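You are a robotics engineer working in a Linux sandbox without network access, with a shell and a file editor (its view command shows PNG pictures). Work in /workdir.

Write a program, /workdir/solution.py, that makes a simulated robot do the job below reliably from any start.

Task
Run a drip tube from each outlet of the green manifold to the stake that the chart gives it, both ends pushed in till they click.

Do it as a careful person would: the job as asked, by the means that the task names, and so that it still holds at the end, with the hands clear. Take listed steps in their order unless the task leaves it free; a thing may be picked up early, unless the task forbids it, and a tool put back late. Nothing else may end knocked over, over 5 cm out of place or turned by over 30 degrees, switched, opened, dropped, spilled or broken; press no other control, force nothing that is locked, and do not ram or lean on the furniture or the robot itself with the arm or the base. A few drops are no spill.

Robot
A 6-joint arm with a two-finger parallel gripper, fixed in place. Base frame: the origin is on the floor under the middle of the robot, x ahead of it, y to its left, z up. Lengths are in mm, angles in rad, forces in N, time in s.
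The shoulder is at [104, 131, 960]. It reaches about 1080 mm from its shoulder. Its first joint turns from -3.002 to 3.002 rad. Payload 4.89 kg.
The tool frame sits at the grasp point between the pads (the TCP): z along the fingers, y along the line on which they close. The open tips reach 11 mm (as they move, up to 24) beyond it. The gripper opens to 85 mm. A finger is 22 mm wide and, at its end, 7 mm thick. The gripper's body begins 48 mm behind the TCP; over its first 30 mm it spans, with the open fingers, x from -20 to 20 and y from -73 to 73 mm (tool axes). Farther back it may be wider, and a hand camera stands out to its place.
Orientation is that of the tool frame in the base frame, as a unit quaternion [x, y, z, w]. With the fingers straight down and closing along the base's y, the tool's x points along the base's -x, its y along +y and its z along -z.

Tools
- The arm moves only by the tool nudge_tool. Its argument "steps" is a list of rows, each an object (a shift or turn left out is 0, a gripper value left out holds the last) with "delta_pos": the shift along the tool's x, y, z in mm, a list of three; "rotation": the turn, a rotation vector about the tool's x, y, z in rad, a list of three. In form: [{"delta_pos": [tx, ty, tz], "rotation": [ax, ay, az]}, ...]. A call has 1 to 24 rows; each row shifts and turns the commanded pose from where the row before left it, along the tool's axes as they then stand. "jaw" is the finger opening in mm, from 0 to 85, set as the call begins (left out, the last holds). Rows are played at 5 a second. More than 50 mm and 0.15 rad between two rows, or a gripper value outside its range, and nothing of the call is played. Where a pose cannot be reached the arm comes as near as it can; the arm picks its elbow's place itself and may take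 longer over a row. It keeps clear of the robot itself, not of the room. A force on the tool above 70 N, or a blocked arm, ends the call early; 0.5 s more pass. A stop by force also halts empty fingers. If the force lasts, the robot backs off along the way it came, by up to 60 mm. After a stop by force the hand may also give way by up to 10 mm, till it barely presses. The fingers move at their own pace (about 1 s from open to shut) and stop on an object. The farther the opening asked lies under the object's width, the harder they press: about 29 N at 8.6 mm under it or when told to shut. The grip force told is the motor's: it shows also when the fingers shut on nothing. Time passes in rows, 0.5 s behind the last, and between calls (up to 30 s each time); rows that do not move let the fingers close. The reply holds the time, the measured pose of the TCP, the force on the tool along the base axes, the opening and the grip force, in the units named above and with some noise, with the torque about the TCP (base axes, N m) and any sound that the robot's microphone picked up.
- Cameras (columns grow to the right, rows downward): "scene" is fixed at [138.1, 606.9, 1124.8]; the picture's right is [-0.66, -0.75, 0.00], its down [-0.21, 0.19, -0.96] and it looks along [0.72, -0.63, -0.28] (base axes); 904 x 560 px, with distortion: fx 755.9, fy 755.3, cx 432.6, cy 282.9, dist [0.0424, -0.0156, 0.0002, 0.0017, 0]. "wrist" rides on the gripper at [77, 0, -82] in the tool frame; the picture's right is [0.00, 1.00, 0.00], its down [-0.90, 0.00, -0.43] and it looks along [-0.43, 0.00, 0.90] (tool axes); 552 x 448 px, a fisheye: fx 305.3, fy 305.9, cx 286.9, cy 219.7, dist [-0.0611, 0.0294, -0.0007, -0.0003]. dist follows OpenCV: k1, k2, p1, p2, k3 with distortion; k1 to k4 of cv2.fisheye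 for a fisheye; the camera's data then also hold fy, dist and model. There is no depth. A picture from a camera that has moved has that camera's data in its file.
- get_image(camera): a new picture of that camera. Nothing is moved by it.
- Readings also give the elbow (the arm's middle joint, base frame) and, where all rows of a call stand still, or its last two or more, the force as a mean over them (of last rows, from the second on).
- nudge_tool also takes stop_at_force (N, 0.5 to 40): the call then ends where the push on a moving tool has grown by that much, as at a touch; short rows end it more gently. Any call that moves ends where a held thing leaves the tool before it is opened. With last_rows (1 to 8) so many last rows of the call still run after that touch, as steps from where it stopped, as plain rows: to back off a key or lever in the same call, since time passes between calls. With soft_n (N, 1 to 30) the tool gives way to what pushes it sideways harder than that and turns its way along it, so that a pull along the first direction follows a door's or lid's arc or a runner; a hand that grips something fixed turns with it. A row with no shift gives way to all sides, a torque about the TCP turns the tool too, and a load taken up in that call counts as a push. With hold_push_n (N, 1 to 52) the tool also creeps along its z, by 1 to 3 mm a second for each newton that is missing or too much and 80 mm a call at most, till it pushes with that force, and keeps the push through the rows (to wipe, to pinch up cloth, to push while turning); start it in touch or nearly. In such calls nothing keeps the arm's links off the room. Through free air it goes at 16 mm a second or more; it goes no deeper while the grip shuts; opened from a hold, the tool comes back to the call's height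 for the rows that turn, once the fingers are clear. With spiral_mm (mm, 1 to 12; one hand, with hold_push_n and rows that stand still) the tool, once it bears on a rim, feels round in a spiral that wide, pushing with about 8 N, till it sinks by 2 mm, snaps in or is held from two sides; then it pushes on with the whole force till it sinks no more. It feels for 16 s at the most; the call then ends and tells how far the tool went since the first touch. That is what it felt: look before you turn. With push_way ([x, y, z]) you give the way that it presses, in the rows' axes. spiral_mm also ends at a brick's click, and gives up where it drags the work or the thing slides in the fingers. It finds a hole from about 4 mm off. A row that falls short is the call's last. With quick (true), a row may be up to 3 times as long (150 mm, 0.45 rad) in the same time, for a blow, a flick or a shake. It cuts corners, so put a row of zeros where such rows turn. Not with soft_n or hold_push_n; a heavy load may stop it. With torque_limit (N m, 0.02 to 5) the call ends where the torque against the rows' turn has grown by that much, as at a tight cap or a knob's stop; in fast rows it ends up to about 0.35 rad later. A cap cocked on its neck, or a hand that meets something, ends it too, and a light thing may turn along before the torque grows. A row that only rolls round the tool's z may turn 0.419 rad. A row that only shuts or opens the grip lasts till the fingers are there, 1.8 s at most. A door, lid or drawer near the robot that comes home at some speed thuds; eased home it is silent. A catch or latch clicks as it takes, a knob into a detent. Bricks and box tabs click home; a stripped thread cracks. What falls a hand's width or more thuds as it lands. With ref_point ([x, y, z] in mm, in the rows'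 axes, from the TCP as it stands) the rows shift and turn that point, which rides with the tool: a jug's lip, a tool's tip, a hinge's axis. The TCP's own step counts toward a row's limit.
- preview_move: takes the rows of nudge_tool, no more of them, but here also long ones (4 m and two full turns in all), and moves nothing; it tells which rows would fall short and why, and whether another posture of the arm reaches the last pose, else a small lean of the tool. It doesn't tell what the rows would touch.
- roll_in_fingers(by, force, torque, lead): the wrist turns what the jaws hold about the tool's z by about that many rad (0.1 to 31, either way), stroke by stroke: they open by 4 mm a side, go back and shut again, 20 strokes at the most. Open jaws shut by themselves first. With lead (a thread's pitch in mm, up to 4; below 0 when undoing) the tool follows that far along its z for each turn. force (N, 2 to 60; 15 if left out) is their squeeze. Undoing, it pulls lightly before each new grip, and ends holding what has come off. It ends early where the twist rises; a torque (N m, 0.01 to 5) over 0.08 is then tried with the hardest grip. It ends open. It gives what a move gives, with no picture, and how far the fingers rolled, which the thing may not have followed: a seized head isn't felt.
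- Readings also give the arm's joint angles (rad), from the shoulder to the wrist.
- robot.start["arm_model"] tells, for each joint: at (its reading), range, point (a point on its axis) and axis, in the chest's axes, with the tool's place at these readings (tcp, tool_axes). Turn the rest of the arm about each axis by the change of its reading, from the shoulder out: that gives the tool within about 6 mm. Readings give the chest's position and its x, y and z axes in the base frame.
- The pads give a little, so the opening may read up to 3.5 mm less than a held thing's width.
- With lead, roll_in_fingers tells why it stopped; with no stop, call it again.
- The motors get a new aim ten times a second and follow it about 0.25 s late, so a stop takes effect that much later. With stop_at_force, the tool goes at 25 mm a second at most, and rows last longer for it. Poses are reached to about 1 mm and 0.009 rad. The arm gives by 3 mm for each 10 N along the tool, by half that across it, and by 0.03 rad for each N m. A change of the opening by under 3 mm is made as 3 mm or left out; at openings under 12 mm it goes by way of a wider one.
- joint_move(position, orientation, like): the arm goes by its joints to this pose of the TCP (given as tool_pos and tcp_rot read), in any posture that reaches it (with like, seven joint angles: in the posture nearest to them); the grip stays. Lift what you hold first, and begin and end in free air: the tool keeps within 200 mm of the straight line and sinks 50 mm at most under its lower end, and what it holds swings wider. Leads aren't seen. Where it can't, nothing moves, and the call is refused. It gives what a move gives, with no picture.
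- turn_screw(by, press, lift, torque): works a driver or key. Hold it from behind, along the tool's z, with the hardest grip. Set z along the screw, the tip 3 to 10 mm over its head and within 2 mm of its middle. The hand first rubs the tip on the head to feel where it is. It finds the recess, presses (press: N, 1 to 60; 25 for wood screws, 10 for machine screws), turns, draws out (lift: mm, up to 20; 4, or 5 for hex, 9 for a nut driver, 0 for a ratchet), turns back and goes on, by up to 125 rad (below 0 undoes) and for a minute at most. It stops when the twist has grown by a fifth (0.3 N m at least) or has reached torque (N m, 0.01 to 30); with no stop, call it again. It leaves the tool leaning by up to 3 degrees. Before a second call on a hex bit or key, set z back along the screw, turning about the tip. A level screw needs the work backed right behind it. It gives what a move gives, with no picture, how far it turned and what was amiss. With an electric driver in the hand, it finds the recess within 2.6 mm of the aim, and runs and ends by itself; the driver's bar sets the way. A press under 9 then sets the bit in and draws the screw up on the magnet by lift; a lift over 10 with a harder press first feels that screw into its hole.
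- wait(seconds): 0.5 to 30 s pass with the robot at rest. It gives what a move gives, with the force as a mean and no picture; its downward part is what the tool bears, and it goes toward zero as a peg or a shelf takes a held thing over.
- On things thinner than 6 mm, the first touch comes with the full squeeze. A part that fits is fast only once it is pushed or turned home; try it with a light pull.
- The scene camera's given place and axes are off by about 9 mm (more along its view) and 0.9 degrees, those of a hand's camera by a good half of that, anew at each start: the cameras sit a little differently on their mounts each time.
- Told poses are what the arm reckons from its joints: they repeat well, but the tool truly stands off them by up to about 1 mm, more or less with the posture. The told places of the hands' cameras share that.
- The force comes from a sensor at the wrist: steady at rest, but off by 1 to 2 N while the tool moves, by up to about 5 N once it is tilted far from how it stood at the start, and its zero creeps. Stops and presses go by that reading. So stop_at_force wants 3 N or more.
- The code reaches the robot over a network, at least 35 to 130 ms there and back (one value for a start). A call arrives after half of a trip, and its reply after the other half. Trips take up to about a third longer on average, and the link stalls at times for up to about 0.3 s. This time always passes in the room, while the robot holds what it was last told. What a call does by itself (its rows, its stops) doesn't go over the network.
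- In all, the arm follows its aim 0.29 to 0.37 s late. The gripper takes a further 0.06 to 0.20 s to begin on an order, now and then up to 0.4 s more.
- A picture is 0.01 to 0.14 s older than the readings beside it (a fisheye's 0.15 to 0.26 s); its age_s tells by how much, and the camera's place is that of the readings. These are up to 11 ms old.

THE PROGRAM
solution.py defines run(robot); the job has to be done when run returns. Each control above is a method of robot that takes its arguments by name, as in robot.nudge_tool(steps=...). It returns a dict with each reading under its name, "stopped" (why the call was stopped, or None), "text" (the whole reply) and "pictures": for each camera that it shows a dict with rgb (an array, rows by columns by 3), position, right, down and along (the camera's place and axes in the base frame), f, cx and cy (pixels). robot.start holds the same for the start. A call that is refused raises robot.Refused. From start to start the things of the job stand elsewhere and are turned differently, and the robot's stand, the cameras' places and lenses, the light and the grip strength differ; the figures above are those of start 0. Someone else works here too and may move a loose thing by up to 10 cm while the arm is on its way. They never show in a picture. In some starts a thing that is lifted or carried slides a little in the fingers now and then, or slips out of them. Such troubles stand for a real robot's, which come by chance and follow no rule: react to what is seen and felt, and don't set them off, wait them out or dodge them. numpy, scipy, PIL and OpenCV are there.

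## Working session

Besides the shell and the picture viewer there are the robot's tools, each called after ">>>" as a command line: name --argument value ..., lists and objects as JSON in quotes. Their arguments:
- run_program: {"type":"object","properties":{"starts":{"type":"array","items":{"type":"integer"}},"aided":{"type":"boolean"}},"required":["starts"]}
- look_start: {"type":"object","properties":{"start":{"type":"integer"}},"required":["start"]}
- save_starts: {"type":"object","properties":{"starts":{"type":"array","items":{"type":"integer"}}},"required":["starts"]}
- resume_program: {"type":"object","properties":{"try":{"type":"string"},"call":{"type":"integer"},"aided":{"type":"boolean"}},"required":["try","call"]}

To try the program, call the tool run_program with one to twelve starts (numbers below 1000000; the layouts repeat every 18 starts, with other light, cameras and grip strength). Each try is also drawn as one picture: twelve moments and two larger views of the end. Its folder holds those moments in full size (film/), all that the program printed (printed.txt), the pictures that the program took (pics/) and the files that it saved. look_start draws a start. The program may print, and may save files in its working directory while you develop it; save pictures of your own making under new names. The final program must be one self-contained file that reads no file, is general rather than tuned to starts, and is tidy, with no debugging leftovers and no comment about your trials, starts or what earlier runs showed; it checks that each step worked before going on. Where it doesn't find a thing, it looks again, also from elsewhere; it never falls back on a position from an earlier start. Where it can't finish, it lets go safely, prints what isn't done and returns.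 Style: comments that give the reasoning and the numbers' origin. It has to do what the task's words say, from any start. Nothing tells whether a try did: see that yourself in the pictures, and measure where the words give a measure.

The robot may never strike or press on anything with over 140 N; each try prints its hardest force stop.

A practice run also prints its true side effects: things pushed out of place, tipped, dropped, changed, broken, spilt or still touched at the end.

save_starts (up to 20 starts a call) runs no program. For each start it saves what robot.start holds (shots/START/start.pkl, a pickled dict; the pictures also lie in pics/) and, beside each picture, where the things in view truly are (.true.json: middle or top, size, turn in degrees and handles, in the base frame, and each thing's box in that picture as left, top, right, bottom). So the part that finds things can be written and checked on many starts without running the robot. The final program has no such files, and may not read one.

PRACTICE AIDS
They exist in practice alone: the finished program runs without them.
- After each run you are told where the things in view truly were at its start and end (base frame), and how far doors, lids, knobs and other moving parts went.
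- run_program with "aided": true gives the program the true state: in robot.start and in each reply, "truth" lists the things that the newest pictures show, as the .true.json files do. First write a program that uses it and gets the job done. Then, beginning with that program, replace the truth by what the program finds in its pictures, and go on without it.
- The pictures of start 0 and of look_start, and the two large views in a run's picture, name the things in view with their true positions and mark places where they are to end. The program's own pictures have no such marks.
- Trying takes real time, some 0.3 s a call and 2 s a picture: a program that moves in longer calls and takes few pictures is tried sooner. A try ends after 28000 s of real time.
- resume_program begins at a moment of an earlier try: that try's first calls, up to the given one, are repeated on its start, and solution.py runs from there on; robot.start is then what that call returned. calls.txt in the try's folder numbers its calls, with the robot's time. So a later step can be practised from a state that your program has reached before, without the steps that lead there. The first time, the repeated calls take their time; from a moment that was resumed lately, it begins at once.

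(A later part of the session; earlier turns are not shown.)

```bash
cd /workdir/dev; wc -l src/*; cat src/10_head.py src/20_arm.py
```

```text
   74 src/10_head.py
  131 src/20_arm.py
  236 src/30_view.py
  131 src/40_connector.py
  158 src/50_bench.py
  165 src/60_eyes.py
  377 src/70_job.py
 1272 total
"""Run a drip tube from each outlet of the manifold to the stake that the chart gives it.

Lengths are in mm, angles in rad and forces in N. Positions are in the base frame.
"""
import itertools

import cv2
import numpy as np
from scipy import ndimage
from scipy.optimize import least_squares, linear_sum_assignment
from scipy.spatial.transform import Rotation

DEG = np.pi / 180
UP = np.array([0.0, 0.0, 1.0])

# Nominal sizes of the parts, measured in pictures. They differ by some percent, so they
# only guide searches and set clearances; whatever has to fit is measured on the spot.
LINES = 6
OUTLET_PITCH, OUTLET_HEIGHT = 36.0, 40.0
STAKE_HALF = 13.0
TUBE_LENGTH = 428.0
# A connector along its axis, from the middle of its body: collar, body and barb.
COLLAR_END, BODY_HALF, BARB_TIP = -19.0, 11.0, 23.0
COLLAR_RADIUS, BODY_RADIUS, BARB_RADIUS, TUBE_RADIUS = 3.7, 6.5, 2.3, 2.5
BARB = BARB_TIP - BODY_HALF

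# The hand, measured in pictures: where the nearly shut fingers end along the tool's z, half
# their width, and the widest opening that is used.
FINGER_END, FINGER_HALF, JAW_OPEN = 23.4, 11.0, 22.0
# Its outline at that opening: height over the fingertips, front x, rear x, half span along y.
HAND = np.array([(0, -11, 11, 19), (7, -11, 11, 24), (36, -11, 11, 25), (46, -14, 14, 43), (85, -19, 19, 64),
                 (101, -19, 19, 64), (103, -56, 100, 64), (150, -56, 100, 50)], float)
# The hand camera's place in the tool frame and its lean toward the fingers, from the robot's data.
CAMERA, CAMERA_LEAN = np.array([77.0, 0.0, -82.0]), np.arcsin(0.43)
# With the TCP this high over the bench, the fingertips clear the stakes (115) and their plants.
TRAVEL_HEIGHT = 165.0


class Trouble(Exception):
    """A step did not work out."""


def ahead(heading):
    """Level unit vector along a heading."""
    return np.array([np.cos(heading), np.sin(heading), 0.0])


def left(heading):
    """Level unit vector to the left of a heading."""
    return ahead(heading + np.pi / 2)


def frame(heading):
    """Rows: ahead, left and up."""
    return np.array([ahead(heading), left(heading), UP])


def grid(*ranges):
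    """All combinations of the values, as an array of points."""
    return np.stack(np.meshgrid(*ranges, indexing="ij"), -1).squeeze().astype(float)


def heading_of(vector):
    return np.arctan2(vector[1], vector[0])


def wrap(angle):
    return (angle + np.pi) % (2 * np.pi) - np.pi


def norm(vectors):
    return np.linalg.norm(vectors, axis=-1)


# ---------------------------------------------------------------------------- the arm

class Pose:
    """A pose of the tool. The hand faces along `heading`, its camera behind it; `tilt` swings
    the fingertips forward from straight down, and `roll` swings them to the left."""

    def __init__(self, position, heading, tilt=0.0, roll=0.0):
        self.position = np.array(position, float)
        self.heading, self.tilt, self.roll = heading, tilt, roll
        turn = Rotation.from_euler("ZXY", [heading, roll, -tilt])
        self.axes = turn.as_matrix() * [-1, 1, -1]

    @classmethod
    def read(cls, reading):
        axes = Rotation.from_quat(reading["tcp_rot"]).as_matrix() * [-1, 1, -1]
        heading, roll, back = Rotation.from_matrix(axes).as_euler("ZXY")
        return cls(reading["tool_pos"], heading, -back, roll)

    def at(self, position):
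        return Pose(position, self.heading, self.tilt, self.roll)

    def shifted(self, shift):
        return self.at(self.position + shift)

    def at_height(self, z):
        return self.at([*self.position[:2], z])

    def carrying(self, tool_point):
        """The pose that brings this point of the tool, not the TCP, to the position."""
        return self.shifted(-self.axes @ tool_point)

    def point(self, tool_points):
        return self.position + np.asarray(tool_points) @ self.axes.T


class Arm:
    """Turns poses into rows of nudge_tool. Rows count from the commanded pose, which no
    reading tells, so it is kept here as `aim`."""

    STILL = {"delta_pos": [0, 0, 0]}

    def __init__(self, robot):
        self.robot = robot
        self.reading = robot.start
        self.aim = Pose.read(robot.start)
        self.heard = ""
        model = robot.start["arm_model"]
        point, axis = np.array(model["point"]), np.array(model["axis"])
        self.shoulder = point[0] + robot.start["chest position"]
        self.hand_length = (model["tcp"] - point[5]) @ axis[6]
        self.wrist_length = abs((point[6] - point[5]) @ axis[5])
        self.side_offset = (point[5] - point[0]) @ axis[1]
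        self.length = norm(np.cross(point[[3, 4]] - point[[1, 3]], axis[1])).sum()
        self.turn_limit = model["range"][6][1]

    @property
    def pose(self):
        return Pose.read(self.reading)

    @property
    def opening(self):
        return self.reading["opening"]

    @property
    def force(self):
        return np.array(self.reading.get("mean force", self.reading["contact_force"]))

    def _plane(self, pose):
        """The wrist's middle as seen from the shoulder, and the heading of the arm's plane."""
        wrist = pose.position - self.hand_length * pose.axes[:, 2] - self.shoulder
        return wrist, heading_of(wrist) - np.arcsin(min(1, self.side_offset / norm(wrist[:2])))

    def spare_reach(self, pose):
        """By how much upper arm and forearm are short of being stretched straight."""
        wrist, plane = self._plane(pose)
        link = np.cross(pose.axes[:, 2], left(plane))
        return self.length - norm(wrist - self.wrist_length * link / norm(link))

    def heading_toward(self, pose, side):
        """The pose's heading as near as the last joint allows. Pointing back at the robot, the hand
        keeps to the given side, since the way round by the other would coil a plugged tube."""
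        plane = self._plane(pose)[1]
        turn = wrap(pose.heading - plane - side * 45 * DEG) + side * 45 * DEG
        return plane + np.clip(turn, 0.2 - self.turn_limit, self.turn_limit - 0.2)

    def _angles(self, pose):
        """Heading, tilt and roll, the heading counted so that the last joint stays in range."""
        plane = self._plane(pose)[1]
        limit = self.turn_limit - 0.05
        return np.array([plane + np.clip(wrap(pose.heading - plane), -limit, limit), pose.tilt, pose.roll])

    def move(self, *way, step=48.0, turn_step=0.145, rest=0, **options):
        """Go straight from pose to pose and stand for `rest` rows. False if it was stopped."""
        poses = [self.aim]
        for goal in way:
            start, a, b = poses[-1].position, self._angles(poses[-1]), self._angles(goal)
            turn = np.abs(b - a).sum()
            count = int(max(1, np.ceil(norm(goal.position - start) / step), np.ceil(turn / turn_step)))
            for t in np.arange(1, count + 1) / count:
                poses.append(Pose(start + t * (goal.position - start), *(a + t * (b - a))))
        rows = [{"delta_pos": ((q.position - p.position) @ p.axes).tolist(),
                 "rotation": Rotation.from_matrix(p.axes.T @ q.axes).as_rotvec().round(7).tolist()}
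                for p, q in zip(poses, poses[1:])] + [self.STILL] * rest
        for first in range(0, len(rows), 24):
            self.reading = self.robot.nudge_tool(steps=rows[first:first + 24], **options)
            self.heard += self.reading.get("heard", "")
            self.aim = poses[min(first + 24, len(poses) - 1)]
            stopped = self.reading["stopped"]
            if stopped:
                turned = not np.allclose(poses[0].axes, self.aim.axes, atol=1e-4)
                self.aim = self.pose if turned or "measured one" in stopped else self.aim.at(self.pose.position)
                return False
        # Each pose is reached with a scatter under 1 mm, which is averaged; more is a real offset.
        error = self.pose.position - self.aim.position
        if "hold_push_n" in options:
            self.aim = self.aim.shifted(error)
        elif way and norm(self.force) < 4:
            self.aim = self.aim.shifted(error * (1.0 if norm(error) > 2.5 else 0.25))
        return True

    def glide(self, goal, rows, arch=0.0):
        """Go over an arch with a smooth start and stop, so that a hanging tube does not swing."""
        start, a, b = self.aim.position, self._angles(self.aim), self._angles(goal)
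        return self.move(*(Pose(start + t * (goal.position - start) + 4 * t * (1 - t) * arch * UP, *(a + t * (b - a)))
                           for t in (1 - np.cos(np.linspace(0, np.pi, rows + 1)[1:])) / 2))

    def grip(self, jaw):
        """Set the opening and wait for the fingers, which take 5 rows from open to shut."""
        self.move(rest=2 + int(abs(self.opening - jaw) / 17), jaw=jaw)
```

```bash
cd /workdir/dev; cat src/70_job.py
```

```text
# ---------------------------------------------------------------------------- the job

def seat(tilt):
    """Where the middle of a held connector belongs, in the tool frame: the fingertips' rear
    corner 0.7 mm over the bench as it is picked up, their front corner 5 mm behind its face."""
    along, up = np.array([-np.cos(tilt), 0, np.sin(tilt)]), np.array([-np.sin(tilt), 0, -np.cos(tilt)])
    return (along * (along @ [-FINGER_HALF, 0, FINGER_END] + 5 - BODY_HALF)
            + up * (up @ [FINGER_HALF, 0, FINGER_END] + BODY_RADIUS - 0.7))


class Grasp:
    """A connector in the fingers: the hand's tilt against it, and its points in the tool frame."""

    def __init__(self, connector, pose, view):
        self.tilt = pose.tilt - connector.pitch
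        self.axis = np.array([-np.cos(self.tilt), 0, np.sin(self.tilt)])
        self.middle = (connector.position - pose.position) @ pose.axes * [1, 0, 1]
        self.tip = self.middle + BARB_TIP * self.axis
        self.firm = self.tilt < 33 * DEG and norm(self.middle - seat(self.tilt)) < 3.5
        self.collar = self.find_collar(pose, view)

    def find_collar(self, pose, view):
        """Where along the axis the black tube gives way to the grey collar, in the hand's picture."""
        along = COLLAR_END + np.arange(-10, 8, 0.25)
        strip = self.middle + grid(along, np.arange(-2.5, 3, 0.5)) @ [self.axis, [0, 1, 0]] - [0, 0, TUBE_RADIUS]
        darkest = view.sample(pose.point(strip)).max(2).min(1)
        return along[ndimage.gaussian_filter1d(darkest, 2, order=1).argmax()]

    def slid(self, pose, view):
        """How far the connector has slid back in the fingers since it was taken."""
        return self.collar - self.find_collar(pose, view)

    def at_port(self, port, *offset, roll=0.0):
        """The pose that holds the connector in line with a port, its tip at an offset from it."""
        return Pose(port.point(*offset), port.heading, self.tilt, roll).carrying(self.tip)


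class Job:
    """Each round begins with a new look at the bench and plugs in one end. After a mishap
    the hand lays down what it holds, and the next round goes on from what it then sees."""

    def __init__(self, robot):
        self.arm = Arm(robot)
        self.eyes = Surveyor(robot, self.arm)
        self.bench = self.snapshot = None
        self.lines = []
        self.grasp = None       # what the hand holds,
        self.spot = None        # and where it lays that down if it has to
        self.bystanders = []    # the other tubes' connectors, when the current tube was taken
        self.failures = []      # places where a connector could not be taken

    def unfinished(self):
        return [line for line in self.lines if not all(port.plugged for port in line)]

    def work(self):
        lines = self.eyes.survey()
        bench = self.bench = self.eyes.bench
        # One side first, so that the other side's connectors stay uncovered, and the inner
        # stakes first, so that each further tube's free end lands outside the finished ones.
        self.lines = sorted(lines, key=lambda line: (-bench.side(line[1]), abs(bench.local(line[1].position)[1])))
        self.take_stock()
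        for _ in range(6 * LINES):
            if not self.unfinished():
                break
            outlet, stake = self.unfinished()[0]
            try:
                if outlet.plugged or stake.plugged:
                    self.finish_line(outlet, stake)
                else:
                    self.begin_line(outlet, stake)
            except Trouble as trouble:
                print(f"Trying again at {outlet.name}: {trouble}.")
            self.let_go()
            self.take_stock()

    def take_stock(self):
        """Look over the bench, and check that the planters and the plugged ends are in place."""
        bench = self.bench
        self.snapshot = Snapshot(bench, self.eyes.sweep(-150))
        print("map", self.arm.heard, [(*bench.local(c.position).round().astype(int), round(wrap(c.heading - bench.heading) / DEG), round(c.match, 2)) for c in self.snapshot.loose])  # DEV
        for side in (1, -1):
            planter = bench.planter(side)
            if not all(stake.plugged for stake in planter) and not self.snapshot.shows(planter):
                print("PLANTER MOVED")  # DEV
                self.eyes.find_planter_again(side)
        for port in bench.outlets + bench.stakes:
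            if port.plugged and not self.snapshot.has_tube(Connector.seated(port)):
                print(f"The tube has come out of {port.name}.")
                port.plugged = False

    def begin_line(self, outlet, stake):
        connector, far_end = self.choose_tube()
        self.bystanders = [c for c in self.snapshot.loose if c not in (connector, far_end)]
        side = self.bench.side(stake)
        landing = self.landing_spot(outlet, side)
        self.spot = self.open_spot(connector)
        self.take(connector, outlet, side)
        self.spot = connector
        self.lift_clear(far_end.position if far_end else connector.point(-TUBE_LENGTH))
        self.lay(outlet, landing)
        self.spot = self.lying(-100, self.bench.local(outlet.position)[1] - side * 40, -side * 45 * DEG)
        self.plug(outlet)

    def finish_line(self, outlet, stake):
        plugged, free = (outlet, stake) if outlet.plugged else (stake, outlet)
        side = np.sign((free.position - plugged.position) @ left(self.bench.heading))
        connector = self.far_end(plugged)
        self.spot = self.landing_spot(plugged, side)
        self.take(connector, free, side)
        if free is stake:
            self.sight_socket(stake, side)
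        else:
            self.carry(self.grasp.at_port(outlet, -40, 0, 45), 20, 60)
        self.plug(free)

    # ---- choosing

    def choose_tube(self):
        """A connector and its tube's far end. Tubes at the back go first, before finished lines
        cover them, above all those that lie too close to something for an upright hand."""
        loose = self.snapshot.loose
        if not loose:
            self.look_over_edge()
            loose = self.snapshot.loose
        if not loose:
            raise Trouble("no loose tube is in sight")
        partners = self.snapshot.pair(loose)
        poses = {c: self.grasp_pose(c, 0) for c in loose}
        hemmed = {c: poses[c] is None or poses[c].roll != 0 for c in loose}

        def cost(c):
            # In the unit of crowding, mm2: one tube across the fingers' way makes about 120.
            ends = [c, partners[c] or c]
            return (self.snapshot.crowding(c) + 2000 * (poses[c] is None) + 150 * hemmed[c] + 100 * (partners[c] is None)
                    + 4 * abs(c.position[2] - self.bench.top - BODY_RADIUS) + 500 * max(0, 0.88 - c.match)
                    + 250 * sum(norm(c.position - place) < 15 for place in self.failures)
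                    - 0.5 * min(self.bench.local(end.position)[0] for end in ends) - 300 * all(hemmed[end] for end in ends))

        best = min(loose, key=cost)
        print("A", self.bench.local(best.position).round(), partners[best] and self.bench.local(partners[best].position).round(), round(cost(best)), self.snapshot.crowding(best), hemmed[best], "unpaired", sum(p is None for p in partners.values()))  # DEV
        return best, partners[best]

    def far_end(self, port):
        """The loose end of the tube in a port. Connectors that lay still while it was laid are unlikely."""
        for look_again in (False, True):
            if look_again:
                self.look_over_edge()
            seated, loose = Connector.seated(port), self.snapshot.loose
            doubts = [12 * any(norm(c.position - other.position) < 8 for other in self.bystanders) for c in loose]
            end = self.snapshot.pair([seated] + loose, [0] + doubts)[seated]
            print("B", end and (self.bench.local(end.position).round(), round(wrap(end.heading - self.bench.heading) / DEG), self.snapshot.crowding(end)), np.sort(self.snapshot.trace(seated, loose) + doubts)[:3])  # DEV
            if end:
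                return end
        raise Trouble("the tube's loose end is not in sight")

    def look_over_edge(self):
        self.snapshot = Snapshot(self.bench, self.snapshot.views + self.eyes.sweep(self.bench.edge - 50))

    def lying(self, depth, aside, turn):
        return Connector(self.bench.place([depth, aside, BODY_RADIUS]), self.bench.heading + turn)

    def clearest(self, spots, spread):
        """The spot with the least clutter within `spread`; of equals, the first."""
        area = grid(range(-30 - spread, 20 + spread, 3), range(-22 - spread // 2, 23 + spread // 2, 3), range(-4, 50, 4))
        return min(spots, key=lambda spot: self.snapshot.taken(spot.position + area @ frame(spot.heading)).any(-1).sum() // 8
                   + max(0, 85 + spread - self.bench.room(spot.position)))

    def landing_spot(self, port, side):
        """Where the far end of a tube in a port lies at ease, well inside the bench's edge."""
        aside = self.bench.local(port.position)[1] + side * 330
        return self.clearest([self.lying(self.bench.edge + margin, aside, side * 90 * DEG)
                              for margin in (120, 135, 105, 150, 90, 75)], 30)

    def open_spot(self, connector):
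        """A place near a connector where an upright hand can take it."""
        depth, aside, _ = self.bench.local(connector.position)
        way = np.sign(connector.axis @ left(self.bench.heading))
        depth = np.clip(depth, self.bench.edge + 100, -120)
        return self.clearest([self.lying(depth + a, np.clip(aside + way * b, -450, 450), way * 90 * DEG)
                              for b in (0, 40, 80, 120) for a in (0, 20, -20, -40)], 0)

    def tilt_for(self, position, heading, rolls=(0,)):
        """The least tilt that brings a connector in the fingers to a place."""
        for tilt in np.arange(4, 30) * DEG:
            if all(self.arm.spare_reach(Pose(position, heading, tilt, r).carrying(seat(tilt))) > 12 for r in rolls):
                break
        return tilt

    def grasp_pose(self, connector, tilt):
        """The most upright pose, from this tilt on, that takes a connector and touches nothing else."""
        pitch = connector.pitch
        for roll, more in sorted(itertools.product(range(-35, 36, 5), range(0, 31, 10)), key=lambda a: 3 * abs(a[0]) + a[1]):
            lean = np.clip(max(tilt, 4 * DEG) + pitch, -50 * DEG, 40 * DEG) + more * DEG
            pose = Pose(connector.position, connector.heading, lean, roll * DEG).carrying(seat(lean - pitch))
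            if self.arm.spare_reach(pose) > 8 and self.bench.hand_room(pose) > (1.5 if roll else 3):
                return pose
        return None

    # ---- handling

    def take(self, connector, port, side):
        """Pick a connector up by its body, the hand tilted enough to reach the port with it."""
        arm, top = self.arm, self.bench.top
        self.failures.append(connector.position)
        connector = self.eyes.inspect(connector)
        tilt = self.tilt_for(port.point(-5), port.heading, (-12 * DEG, 12 * DEG))
        pose = self.grasp_pose(connector, tilt)
        if pose is None or pose.roll:
            pose = self.grasp_pose(connector, 0)
        if pose is None:
            raise Trouble("there is no room for the hand at the connector")
        middle = (connector.position - pose.position) @ pose.axes
        pose = Pose(connector.position, arm.heading_toward(pose, side), pose.tilt, pose.roll).carrying(middle)
        # A leaning hand gets deeper the less it is open; a hanging connector may sway.
        jaw = 18 if pose.roll else 32 if connector.position[2] < top else JAW_OPEN
        back = -pose.axes[:, 2]
        arm.move(pose.shifted(60 * back).at_height(top + TRAVEL_HEIGHT), jaw=jaw)
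        arm.move(pose.shifted(60 * back), step=20)
        if not arm.move(pose.shifted((9 + 12 * abs(pose.roll)) * back), step=5, stop_at_force=6):
            raise Trouble("the hand met something on its way down")
        # The bench's height is felt: the fingertips touch it and come up again by 1 mm.
        touched = not arm.move(pose.shifted(-3 * back), step=1, stop_at_force=4)
        arm.move(arm.aim.shifted(back) if touched else pose)
        arm.grip(0)
        grasp = Grasp(connector, arm.pose, self.eyes.look())
        print("take", touched, arm.opening, grasp.middle - seat(grasp.tilt), "tilt", round(grasp.tilt / DEG), "roll", round(pose.roll / DEG), "collar", grasp.collar)  # DEV
        if not -3 < arm.opening - 2 * BODY_RADIUS < 1.2:
            raise Trouble("the fingers did not close on the connector alone")
        self.grasp = grasp
        lifted = arm.aim.shifted(30 * back)
        if not arm.move(lifted, lifted.at_height(max(lifted.position[2], top + 55)), stop_at_force=6):
            self.spot = connector
            raise Trouble("the connector is caught")
        self.failures.pop()
        if not grasp.firm or arm.spare_reach(grasp.at_port(port, BARB + 5)) < 5:
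            raise Trouble("the connector sits badly in the fingers")

    def check_hold(self):
        if self.arm.opening < 2 * BODY_RADIUS - 3:
            raise Trouble("the connector slipped out of the fingers")

    def carry(self, goal, rows, arch=0.0):
        arrived = self.arm.glide(goal, rows, arch)
        self.check_hold()
        if not arrived:
            raise Trouble("the hand was stopped on its way")

    def lift_clear(self, far_end):
        """Peel the tube out of the heap until it hangs over its far end. The barb points steeply
        up, as the tube is stiff. A planter slides at about 10 N, so the pull ends well before."""
        depth, aside, _ = self.bench.local(far_end)
        place = [np.clip(depth, self.bench.edge + 140, -130), np.clip(aside, -250, 250), TUBE_LENGTH + 72]
        free = self.arm.move(Pose(self.bench.place(place), self.bench.heading, 60 * DEG), step=10, stop_at_force=6)
        print("lift", free, self.arm.opening, self.arm.force, self.arm.reading["stopped"])  # DEV
        self.eyes.robot.get_image(camera="scene")  # DEV
        self.check_hold()
        if not free:
            raise Trouble("the tube is caught")

    def lay(self, outlet, landing):
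        """Set the far end down at the landing spot and lay the tube from there to the outlet.
        That end hangs 35 mm behind the hand, and is dragged inward by 50 mm on the way."""
        outward = ahead(landing.heading)
        over = landing.position + 35 * ahead(self.bench.heading) + 50 * outward
        print("landing", self.bench.local(landing.position))  # DEV
        self.carry(self.arm.aim.at(over).at_height(self.bench.top + TUBE_LENGTH + 62), 24)
        self.carry(self.grasp.at_port(outlet, -40, 0, 45).shifted(-45 * outward), 24, 20)

    def sight_socket(self, stake, side):
        """Measure a planter anew, as every push shifts it. The camera looks under the raised fingers."""
        planter = self.bench.planter(self.bench.side(stake))
        self.carry(Pose(stake.point(-25, -side * 35, 75), stake.heading, 33 * DEG).carrying(self.grasp.tip), 20, 30)
        view = self.eyes.look(self.arm.aim)
        pixels = {s: find_hole(view, s.position, s.heading, 18) for s in planter if not s.plugged}
        if pixels[stake] is None:
            self.let_go()
            self.eyes.find_planter_again(self.bench.side(stake))
            raise Trouble("the planter has moved")
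        move_planter(planter, {s: view.on_plane(pixel, s.position) for s, pixel in pixels.items() if pixel is not None})
        stake.position = view.on_plane(pixels[stake], stake.position)

    def plug(self, port):
        """Push the held connector in until it clicks."""
        arm, grasp = self.arm, self.grasp
        view = self.eyes.look(grasp.at_port(port, -17, 0, 30), grasp.at_port(port, -15), step=15)
        self.check_hold()
        pixel = find_hole(view, port.position, port.heading, 4)  # DEV
        print("before", port.name, grasp.slid(arm.pose, view), None if pixel is None else frame(port.heading) @ (view.on_plane(pixel, port.position) - port.position))  # DEV
        if abs(grasp.slid(arm.pose, view)) > 2:
            raise Trouble("the connector has slid in the fingers")
        idle, depth = arm.force, 1.0
        arm.heard = ""
        arm.move(grasp.at_port(port, -3), step=4)
        try:
            for _ in range(3):
                depth = self.push(port, depth, idle)
                slid = grasp.slid(arm.pose, self.eyes.look(grasp.at_port(port, depth)))
                print("pushed", port.name, arm.heard, round(depth, 1), "slid", slid)  # DEV
                if "snap" in arm.heard:
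                    port.plugged, self.grasp = True, None
                    return
                # The fingers creep forward on the connector until they meet the port's face.
                if slid > 1.5:
                    depth -= slid
                    arm.grip(JAW_OPEN - 3)
                    arm.move(grasp.at_port(port, depth))
                    arm.grip(0)
            raise Trouble("the connector did not click")
        except Trouble:
            arm.move(*(grasp.at_port(port, d, roll=r * DEG) for d, r in ((8, 12), (2, -12), (-4, 12), (-12, -12), (-30, 0))))
            raise

    def push(self, port, depth, idle):
        """Push on from a depth of the tip, until the click or for 14 twists. Returns the depth.

        The arm gives 0.3 mm per N, so the lead of the aim sets the push. A barb takes up to 35 N,
        mostly by friction, which twisting cuts to a third; a loose planter bears only 10 N."""
        arm, grasp = self.arm, self.grasp
        easy, twist = (6, 30) if port in self.bench.stakes else (22, 12)
        rolls = [r for r in np.arange(-twist, twist + 1) * DEG if arm.spare_reach(grasp.at_port(port, 20, roll=r)) > 3] or [0]

        def go(depth, *rolls):
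            arm.move(*(grasp.at_port(port, depth, roll=roll) for roll in (*rolls, 0)), rest=2)
            self.check_hold()
            log.append((round(depth, 1), len(rolls), *(frame(port.heading) @ (arm.pose.point(grasp.tip) - port.position)).round(1), *(frame(port.heading) @ (idle - arm.force)).round(1)))  # DEV
            return np.array([arm.pose.point(grasp.tip) - port.position, idle - arm.force]) @ ahead(port.heading)

        log = []  # DEV
        twists, force, limit = 0, 0.0, max(depth, BARB) + 8
        while True:
            twists += twists > 0 or force > easy
            depth += 0.5 if force > easy else 1.0 if force > easy - 2 else 2.0
            way = (rolls[0], rolls[-1]) if twists else ()
            reached, force = go(depth, *way)
            if "snap" in arm.heard:
                # The click comes up to a millimetre before the shoulder meets the face.
                go(depth + 1.5)  # DEV
                print("  log", log)  # DEV
                return go(depth + 1.5)[0]
            if (force > 14 and reached < 2.5) or force > 38 or twists >= 14 or reached > limit:
                # A barb that is in the hole holds against a pull; one that missed it does not.
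                print("  log", log)  # DEV
                if go(reached - 2.5)[1] > -1.5:
                    raise Trouble("the barb missed the hole")
                return reached

    def let_go(self):
        """Lay down whatever is held, open the fingers and take the hand up."""
        arm, grasp, spot = self.arm, self.grasp, self.spot
        if grasp and arm.opening > 2:
            tilt = np.clip(grasp.tilt, self.tilt_for(spot.position, spot.heading), 30 * DEG)
            pose = Pose(spot.position, spot.heading, tilt).carrying(grasp.middle)
            print("put down", self.bench.local(spot.position))  # DEV
            arm.glide(pose.shifted(35 * UP), 16, 10)
            arm.move(pose.shifted(2 * UP), step=3, stop_at_force=5)
        self.grasp = None
        if arm.opening < JAW_OPEN - 2:
            arm.grip(JAW_OPEN)
        if self.bench and arm.aim.position[2] < self.bench.top + TRAVEL_HEIGHT - 20:
            arm.move(arm.aim.shifted(-30 * arm.aim.axes[:, 2]), step=12)
        self.eyes.rise()


def run(robot):
    job = Job(robot)
    robot_job.append(job)  # DEV
    try:
        job.work()
    except (Trouble, robot.Refused) as trouble:
        print(f"Stopped: {trouble}.")
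        job.let_go()
    missing = [port.name for line in job.lines for port in line if not port.plugged]
    if missing or not job.lines:
        print("Not done: no tube is seated in " + (", ".join(missing) or "any port") + ".")
    else:
        print("All lines are run, and every end has clicked.")
```

```bash
cd /workdir/dev; cat src/30_view.py src/40_connector.py
```

```text
# ---------------------------------------------------------------------------- pictures

class View:
    """A picture with its camera. `mount` corrects the told pose: a shift and a rotation
    vector, both in the camera's axes."""

    def __init__(self, picture, mount=np.zeros(6)):
        self.picture = picture
        self.rgb = picture["rgb"]
        u, _, vt = np.linalg.svd(np.array([picture["right"], picture["down"], picture["along"]]).T)
        self.position = picture["position"] + u @ vt @ mount[:3]
        self.axes = u @ vt @ Rotation.from_rotvec(mount[3:]).as_matrix()
        self.focal = np.array([picture["f"], picture.get("fy", picture["f"])])
        self.centre = np.array([picture["cx"], picture["cy"]])
        self.dist = np.array(picture.get("dist", np.zeros(5)), float)
        self.fisheye = picture.get("model") == "fisheye"

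    def project(self, points):
        q = (np.asarray(points, float) - self.position) @ self.axes
        r = np.hypot(q[..., 0], q[..., 1]) + 1e-9
        if self.fisheye:
            t, terms = np.arctan2(r, q[..., 2]), self.dist[:4]
        else:
            t, terms = r / np.maximum(q[..., 2], 1e-3), self.dist[[0, 1, 4]]
        bent = t * np.polyval([*terms[::-1], 1], t * t)
        return q[..., :2] * (bent / r)[..., None] * self.focal + self.centre

    def rays(self, pixels):
        pixels = np.asarray(pixels, float)
        undistort = cv2.fisheye.undistortPoints if self.fisheye else cv2.undistortPoints
        flat = undistort(((pixels - self.centre) / self.focal).reshape(-1, 1, 2), np.eye(3), self.dist)[:, 0]
        rays = np.c_[flat, np.ones(len(flat))] @ self.axes.T
        return (rays / norm(rays)[:, None]).reshape(pixels.shape[:-1] + (3,))

    def on_plane(self, pixels, point, normal=UP):
        rays = self.rays(pixels)
        return self.position + rays * ((point - self.position) @ normal / (rays @ normal))[..., None]

    def sample(self, points, layer=None):
        """Colours, or values of a layer of the picture, at an array of points; 0 outside it."""
        layer = self.rgb if layer is None else layer
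        pixels = self.project(points).astype(np.float32)
        values = cv2.remap(np.asarray(layer, np.float32), pixels.reshape(-1, pixels.shape[-2], 2), None, cv2.INTER_LINEAR)
        return values.reshape(pixels.shape[:-1] + layer.shape[2:])


def triangulate(sightings):
    """The point nearest to the rays of (view, pixel) pairs."""
    across = [np.eye(3) - np.outer(ray, ray) for ray in (view.rays(pixel) for view, pixel in sightings)]
    return np.linalg.solve(sum(across), sum(a @ view.position for a, (view, _) in zip(across, sightings)))


def disc(radius):
    return cv2.getStructuringElement(cv2.MORPH_ELLIPSE, (2 * radius + 1,) * 2)


def is_green(rgb):
    """The manifold's paint, about (40, 85, 55). Leaves have less blue than red."""
    r, g, b = np.moveaxis(np.asarray(rgb, np.float32), -1, 0)
    return (g > 1.35 * r + 3) & (g > 1.08 * b) & (b > 0.85 * r)


def find_outlet_row(view):
    """The outlets from left to right, or None: an evenly spaced, level row of white marks on
    green, with more marks (the numbers) above it. The nominal pitch gives their distance."""
    rgb = cv2.GaussianBlur(view.rgb, (0, 0), 0.7)
    green = is_green(rgb)
    solid = cv2.morphologyEx(green.astype(np.uint8), cv2.MORPH_CLOSE, disc(7))
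    labels, count = ndimage.label(cv2.morphologyEx(solid, cv2.MORPH_OPEN, disc(3)))
    best, row = 0.12, None
    for label in 1 + np.flatnonzero(np.bincount(labels.ravel(), minlength=count + 1)[1:] > 400):
        hull = cv2.convexHull(np.argwhere(labels == label)[:, ::-1].astype(np.int32))
        patch = cv2.fillConvexPoly(np.zeros_like(solid), hull, 1) > 0
        white = patch & (rgb.min(2) > 1.2 * np.median(rgb[patch & green, 1]))
        marks, found = ndimage.label(white, np.ones((3, 3)))
        share = np.bincount(marks.ravel(), minlength=found + 1)[1:] / patch.sum()
        kept = 1 + np.flatnonzero((share > 0.002) & (share < 0.05))
        if not LINES < len(kept) < 30:
            continue
        pixels = np.array(ndimage.center_of_mass(white, marks, kept))[:, ::-1]
        if view.rays(pixels)[:, 2].max() > -0.1:
            continue
        level = view.on_plane(pixels, view.position - UP) - view.position
        for a, b in itertools.permutations(level, 2):
            pitch = norm(b - a) / (LINES - 1)
            gaps = norm(np.linspace(a, b, LINES)[:, None] - level) / pitch
            above = np.cross(b - a, level - a)[:, 2] / norm(b - a) / pitch
            if np.cross(b, a)[2] > 0 and gaps.min(1).max() < best and (above > 0.4).sum() >= 4:
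                best = gaps.min(1).max()
                row = view.position + level[gaps.argmin(1)] * OUTLET_PITCH / pitch
    return row


def find_dark_dots(view):
    """Pixels that may be holes, best first: spots darker than all of a ring round them."""
    light = cv2.GaussianBlur(view.rgb.max(2).astype(np.float32), (0, 0), 0.6)
    radii = np.array([2.5, 3.3, 4.3, 5.6, 7.3, 9.5])
    scores = []
    for radius in radii:
        shifts = radius * np.array([ahead(a)[:2] * [1, 0.85] for a in np.arange(12) * 30 * DEG])
        ring = np.min([cv2.warpAffine(light, np.c_[np.eye(2), s], light.shape[::-1]) for s in shifts], 0)
        scores.append((ring - cv2.GaussianBlur(light, (0, 0), radius / 5)) / (ring + 30))
    score = np.max(scores, 0)
    peaks = np.argwhere((score > 0.3) & (score == cv2.dilate(score, disc(5))))
    return sorted((p[::-1].astype(float) for p in peaks), key=lambda p: -score[int(p[1]), int(p[0])])


def find_hole(view, guess, heading, search=5.0):
    """Pixel of the middle of the 6 mm hole near `guess` on an upright face, or None."""
    cell = 0.25
    x, y = np.meshgrid(*[np.arange(-search - 8, search + 8.1, cell)] * 2)
    face = view.sample(guess + x[..., None] * left(heading) + y[..., None] * UP).max(-1)
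    r = np.hypot(*np.mgrid[-26:27, -26:27]) * cell

    def mean_over(image, where):
        return cv2.filter2D(image, -1, (where / where.sum()).astype(np.float32))

    rim = (r > 4.3) & (r < 6)
    dark, light = mean_over(face, r < 2), mean_over(face, rim)
    uneven = np.sqrt(np.maximum(mean_over(face * face, rim) - light ** 2, 0))
    score = np.where(np.hypot(x, y) <= search, (light - dark - 1.5 * uneven) / (light + 20), 0)
    peak = np.unravel_index(score.argmax(), score.shape)
    if score[peak] < 0.3:
        return None
    darkness = np.clip((0.6 - (face - dark[peak]) / (light[peak] - dark[peak])) / 0.4, 0, 1)
    cx, cy = x[peak], y[peak]
    for _ in range(3):
        weight = darkness * (np.hypot(x - cx, y - cy) < 4.5)
        cx, cy = np.average(x, weights=weight), np.average(y, weights=weight)
    return view.project(guess + cx * left(heading) + cy * UP)


def faces(view, port):
    """Whether a hole is near enough and seen squarely enough (within 60 degrees) to be measured."""
    sight = port.position - view.position
    return norm(sight) < 340 and sight @ ahead(port.heading) > 0.5 * norm(sight)


class Port:
    """An outlet or a stake's socket. A connector goes in along `heading`."""

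    def __init__(self, position, heading):
        self.position, self.heading = position, heading
        self.name, self.tint, self.plugged = "", None, False

    def point(self, inward, leftward=0.0, upward=0.0):
        return self.position + np.array([inward, leftward, upward]) @ frame(self.heading)


def adjust(pictures, ports, mount):
    """Fit the hand camera's mount and the holes' places to all sightings. Returns the mount."""
    sightings = []
    for picture in pictures:
        view = View(picture, mount)
        pixels = {k: find_hole(view, p.position, p.heading, 7) for k, p in enumerate(ports) if faces(view, p)}
        seen = [k for k, pixel in pixels.items() if pixel is not None]
        if seen:
            sightings.append((picture, seen, np.array([pixels[k] for k in seen])))
    places = np.ravel([port.position for port in ports])

    def errors(x):
        points = x[6:].reshape(-1, 3)
        misses = [(View(pic, x[:6]).project(points[seen]) - pixels).ravel() for pic, seen, pixels in sightings]
        # Priors, weighed against 0.2 px: the mount is good to 3 mm and 6 mrad per axis.
        return np.concatenate(misses + [x[:3] * 0.2 / 3, x[3:6] * 0.2 / 0.006, (x[6:] - places) * 0.2 / 20])

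    fit = least_squares(errors, np.r_[mount, places], loss="soft_l1", f_scale=0.3, x_scale="jac")
    for port, place in zip(ports, fit.x[6:].reshape(-1, 3)):
        port.position = place
    print("adjust", fit.x[:3].round(2), (fit.x[3:6] / DEG).round(2), [len(s[1]) for s in sightings], np.abs(fit.fun).max().round(2), fit.fun.std().round(2))  # DEV
    return fit.x[:6]


def find_stakes(views, middle, heading):
    """Sockets of the stakes: dots that agree in three views and sit in an evenly coloured face."""
    dots = [find_dark_dots(view)[:40] for view in views]
    stakes = []
    for i, j in itertools.combinations(range(len(views)), 2):
        for a, b in itertools.product(dots[i], dots[j]):
            point = triangulate([(views[i], a), (views[j], b)])
            offset = point - middle
            if (norm(views[i].project(point) - a) > 2 or not 20 < offset[2] < 120
                    or abs(offset @ ahead(heading)) > 180 or (abs(offset @ left(heading)) < 120 and offset[2] < 50)
                    or any(norm(point - stake.position) < 20 for stake in stakes)):
                continue
            sightings = [(view, find_hole(view, point, heading, 3)) for view in views]
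            sightings = [(view, pixel) for view, pixel in sightings if pixel is not None]
            if len(sightings) >= 2:
                stake = Port(triangulate(sightings), heading)
                rings = [face_colours(view, stake) for view, _ in sightings]
                even = [ring for ring in rings if norm(ring.std(0)) < 0.15 * norm(ring.mean(0))]
                if len(even) >= 2:
                    stake.tint = tint(np.mean(even, (0, 1)))
                    stakes.append(stake)
    return stakes


def face_colours(view, port):
    """Colours on a ring of 8 mm round a hole: outside its rim, inside a stake's face."""
    angles = np.arange(0, 360, 15)[:, None] * DEG
    return view.sample(port.position + 8 * (np.cos(angles) * left(port.heading) + np.sin(angles) * UP))



def tint(colour):
    """A colour's hue as a vector: about 1 long for any vivid paint, short for white."""
    vivid = colour - colour.mean()
    return vivid / np.hypot(norm(vivid), 0.3 * colour.mean() + 1)


def read_chart(view, middle, heading):
    """The swatches' tints for outlets 1 to 6, or None. The chart leans back behind the manifold.
    In each row, from the top, a line leads from the number to a swatch 0.8 rows past its end."""
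    slope = np.cos(25 * DEG) * UP + np.sin(25 * DEG) * ahead(heading)
    sheet = middle + 150 * ahead(heading) + grid(range(320, -80, -1), range(380, -380, -1)) @ [slope, left(heading)]
    rgb = cv2.GaussianBlur(view.sample(sheet), (0, 0), 2, sigmaY=0.7)
    light = rgb.max(2)
    ink = light < 0.8 * cv2.morphologyEx(light, cv2.MORPH_CLOSE, np.ones((11, 1)))
    labels, _ = ndimage.label(ink, np.ones((3, 3)))
    strokes = []
    for label, box in enumerate(ndimage.find_objects(labels), 1):
        y, x = (np.argwhere(labels[box] == label) + [box[0].start, box[1].start]).T
        if np.ptp(x) > 50:
            line = np.polyfit(x, y, 1)
            if np.std(y - np.polyval(line, x)) < 2.2:
                strokes.append([(end, np.polyval(line, end)) for end in (x.min(), x.max())])
    strokes = np.array(sorted(strokes, key=lambda stroke: stroke[1][1]))
    for (_, first), (_, last) in itertools.combinations(strokes, 2):
        pitch = norm(last - first) / (LINES - 1)
        gaps = norm(np.linspace(first, last, LINES)[:, None] - strokes[:, 1])
        if gaps.min(1).max() < 0.25 * pitch:
            starts, ends = strokes[gaps.argmin(1)].swapaxes(0, 1)
            spots = ends + 0.8 * pitch * (ends - starts) / norm(ends - starts)[:, None]
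            return np.array([tint(cv2.getRectSubPix(rgb, (7, 7), tuple(spot)).mean((0, 1))) for spot in spots])
    return None

# ---------------------------------------------------------------------------- connectors

class BenchView(View):
    """A picture of the bench with two layers: `grey`, about 1 on connectors, and `dark`,
    about 1 on tubes. Both are 0 on the wood, whose colour is taken at the given points."""

    def __init__(self, picture, mount, bench_points, clear):
        super().__init__(picture, mount)
        colours = self.sample(bench_points).reshape(-1, 3)
        wood = np.median(colours[colours[:, 0] > 1.1 * colours[:, 2] + 10], 0)
        red, _, blue = np.moveaxis(self.rgb.astype(np.float32), -1, 0)
        # Blue in excess of the wood's share stays 0 in shadows; grey has some 0.4 of the wood's red.
        self.grey = (blue - red * wood[2] / wood[0]) / (0.4 * wood[0])
        self.dark = np.clip((0.6 - self.rgb.max(2) / wood[0]) / 0.3, 0, 1).astype(np.float32)
        self.clear = clear

    def sees(self, points):
        """Whether points are in the picture, beside the hand, and near enough to show a tube."""
        return (self.sample(points, self.clear) > 0.99) & (norm(points - self.position) < 540)


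def beside_hand(view, pose):
    """A layer for all pictures of the hand camera: 0 where the hand hides the room, else 1."""
    rays = view.rays(grid(*map(np.arange, view.rgb.shape[:2]))[..., ::-1]) @ pose.axes
    eye = (view.position - pose.position) @ pose.axes
    hit = eye + rays * (FINGER_HALF - eye[0]) / np.minimum(rays[..., :1], -1e-3)
    span = np.interp(FINGER_END + 3 - hit[..., 2], HAND[:, 0], 1.1 * HAND[:, 3], left=-1)
    in_circle = rays @ (view.axes[:, 2] @ pose.axes) > np.cos(54 * DEG)
    return ((np.abs(hit[..., 1]) > span) & in_circle).astype(np.float32)


class Connector:
    """The middle of a connector's body, and the heading and rise of its barb."""

    def __init__(self, position, heading, pitch=0.0, match=0.0):
        self.position, self.heading, self.pitch, self.match = np.array(position, float), heading, pitch, match
        self.axis = np.cos(pitch) * ahead(heading) + np.sin(pitch) * UP

    @classmethod
    def seated(cls, port):
        return cls(port.point(-BODY_HALF), port.heading)

    def laid_on(self, top):
        return Connector([*self.position[:2], top + BODY_RADIUS], self.heading, 0.0, self.match)

    def point(self, along):
        return self.position + np.multiply.outer(along, self.axis)

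    def distance(self, points):
        """Roughly how far points are from its surface."""
        along = np.clip((points - self.position) @ self.axis, COLLAR_END, BARB_TIP)
        return norm(points - self.point(along)) - np.where(np.abs(along) < BODY_HALF, BODY_RADIUS, COLLAR_RADIUS)

    def outline(self, eye, rays):
        """How far inside the connector's silhouette each ray passes (below 0: outside)."""
        side = np.cross(rays, self.axis)
        sine, cosine = norm(side), rays @ self.axis
        offset = self.position - eye
        aside = np.abs(side @ offset) / sine
        along = (cosine * (rays @ offset) - offset @ self.axis) / sine ** 2
        parts = []
        for back, front, radius in ((COLLAR_END, 0, COLLAR_RADIUS), (-BODY_HALF, BODY_HALF, BODY_RADIUS),
                                    (0, BARB_TIP, BARB_RADIUS)):
            bulge = np.abs(cosine) * np.sqrt(np.maximum(radius ** 2 - aside ** 2, 0))
            parts.append(np.minimum(radius - aside, np.minimum(along - back, front - along) * sine + bulge))
        return np.max(parts, 0)


def fit_connector(views, guess, lying):
    """Fit the silhouette to the views' grey layers. `lying` holds height and pitch at the
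    guess. The result's `match` is the mean correlation."""
    patches = []
    for view in views:
        middle = view.project(guess.position)
        size = 34 * view.focal[0] / norm(guess.position - view.position)
        columns, rows = (np.arange(max(0, int(m - size)), min(limit, int(m + size)))
                         for m, limit in zip(middle, view.grey.shape[::-1]))
        if not view.sees(guess.position[None])[0]:
            continue
        rays = view.rays(np.stack(np.meshgrid(columns, rows), -1))
        near = guess.outline(view.position, rays) > -6
        patches.append((view.position, rays[near], view.grey[np.ix_(rows, columns)][near], 34 / size))
    if not patches:
        return Connector(guess.position, guess.heading, guess.pitch)

    def placed(x):
        x = np.r_[x, 0, 0]
        return Connector(guess.position + x[[0, 1, 3]], guess.heading + x[2] / 20, guess.pitch + x[4] / 20)

    def errors(x, blur):
        misses = []
        for eye, rays, grey, pixel in patches:
            model = np.tanh(placed(x).outline(eye, rays) / max(blur, 1.2 * pixel))
            model, grey = model - model.mean(), grey - grey.mean()
            misses.append(model / (norm(model) + 1e-6) - grey / (norm(grey) + 1e-6))
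        return misses

    x = np.zeros(3 if lying else 5)
    for blur in (3.0, 0.0):
        x = least_squares(lambda x: np.concatenate(errors(x, blur)), x, method="lm", ftol=1e-4, max_nfev=120).x
    connector = placed(x)
    connector.match = np.mean([1 - miss @ miss / 2 for miss in errors(x, 0.0)])
    return connector


def spot_connectors(views, points, possible):
    """Connectors that the first view shows over a grid of points (1 mm apart, at the height of
    a lying one's axis). The other views tell at which of the `possible` heights they are."""
    view = views[0]
    grey = view.sample(points, view.grey)
    blob = (cv2.GaussianBlur(grey, (0, 0), 3.5) - cv2.GaussianBlur(grey, (0, 0), 12)) * view.sees(points)
    found = []
    for peak in np.argwhere((blob > 0.2) & (blob == cv2.dilate(blob, disc(5)))):
        centre = points[tuple(peak)]
        others = sorted((v for v in views[1:] if v.sees(centre[None])[0]), key=lambda v: norm(v.position - centre))[:2]
        if not others:
            continue
        heights = np.arange(-170, 110, 2.0)
        ray = centre + np.outer(heights, view.position - centre) / (view.position - centre)[2]
        agreement = np.min([ndimage.uniform_filter1d(v.sample(ray, v.grey), 7) for v in others], 0)
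        centre = ray[np.argmax(np.minimum(agreement, 0.7) * possible(ray) - np.abs(heights) / 600)]
        spokes = centre + np.array([np.outer(np.arange(-18, 19), ahead(h * DEG)) for h in range(0, 180, 10)])
        heading = 10 * DEG * np.minimum(view.sample(spokes, view.grey), 0.6).sum(1).argmax()
        fits = [fit_connector([view], Connector(centre, h), True) for h in (heading, heading + np.pi)]
        # The barb is thinner than the collar, and the tube leaves from the collar.
        best = max(fits, key=lambda c: c.match + 0.08 * view.sample(c.point(COLLAR_END - np.arange(2, 10)), view.dark).mean())
        if best.match > 0.55:
            found.append(fit_connector([view] + others, best, False))
    return found
```

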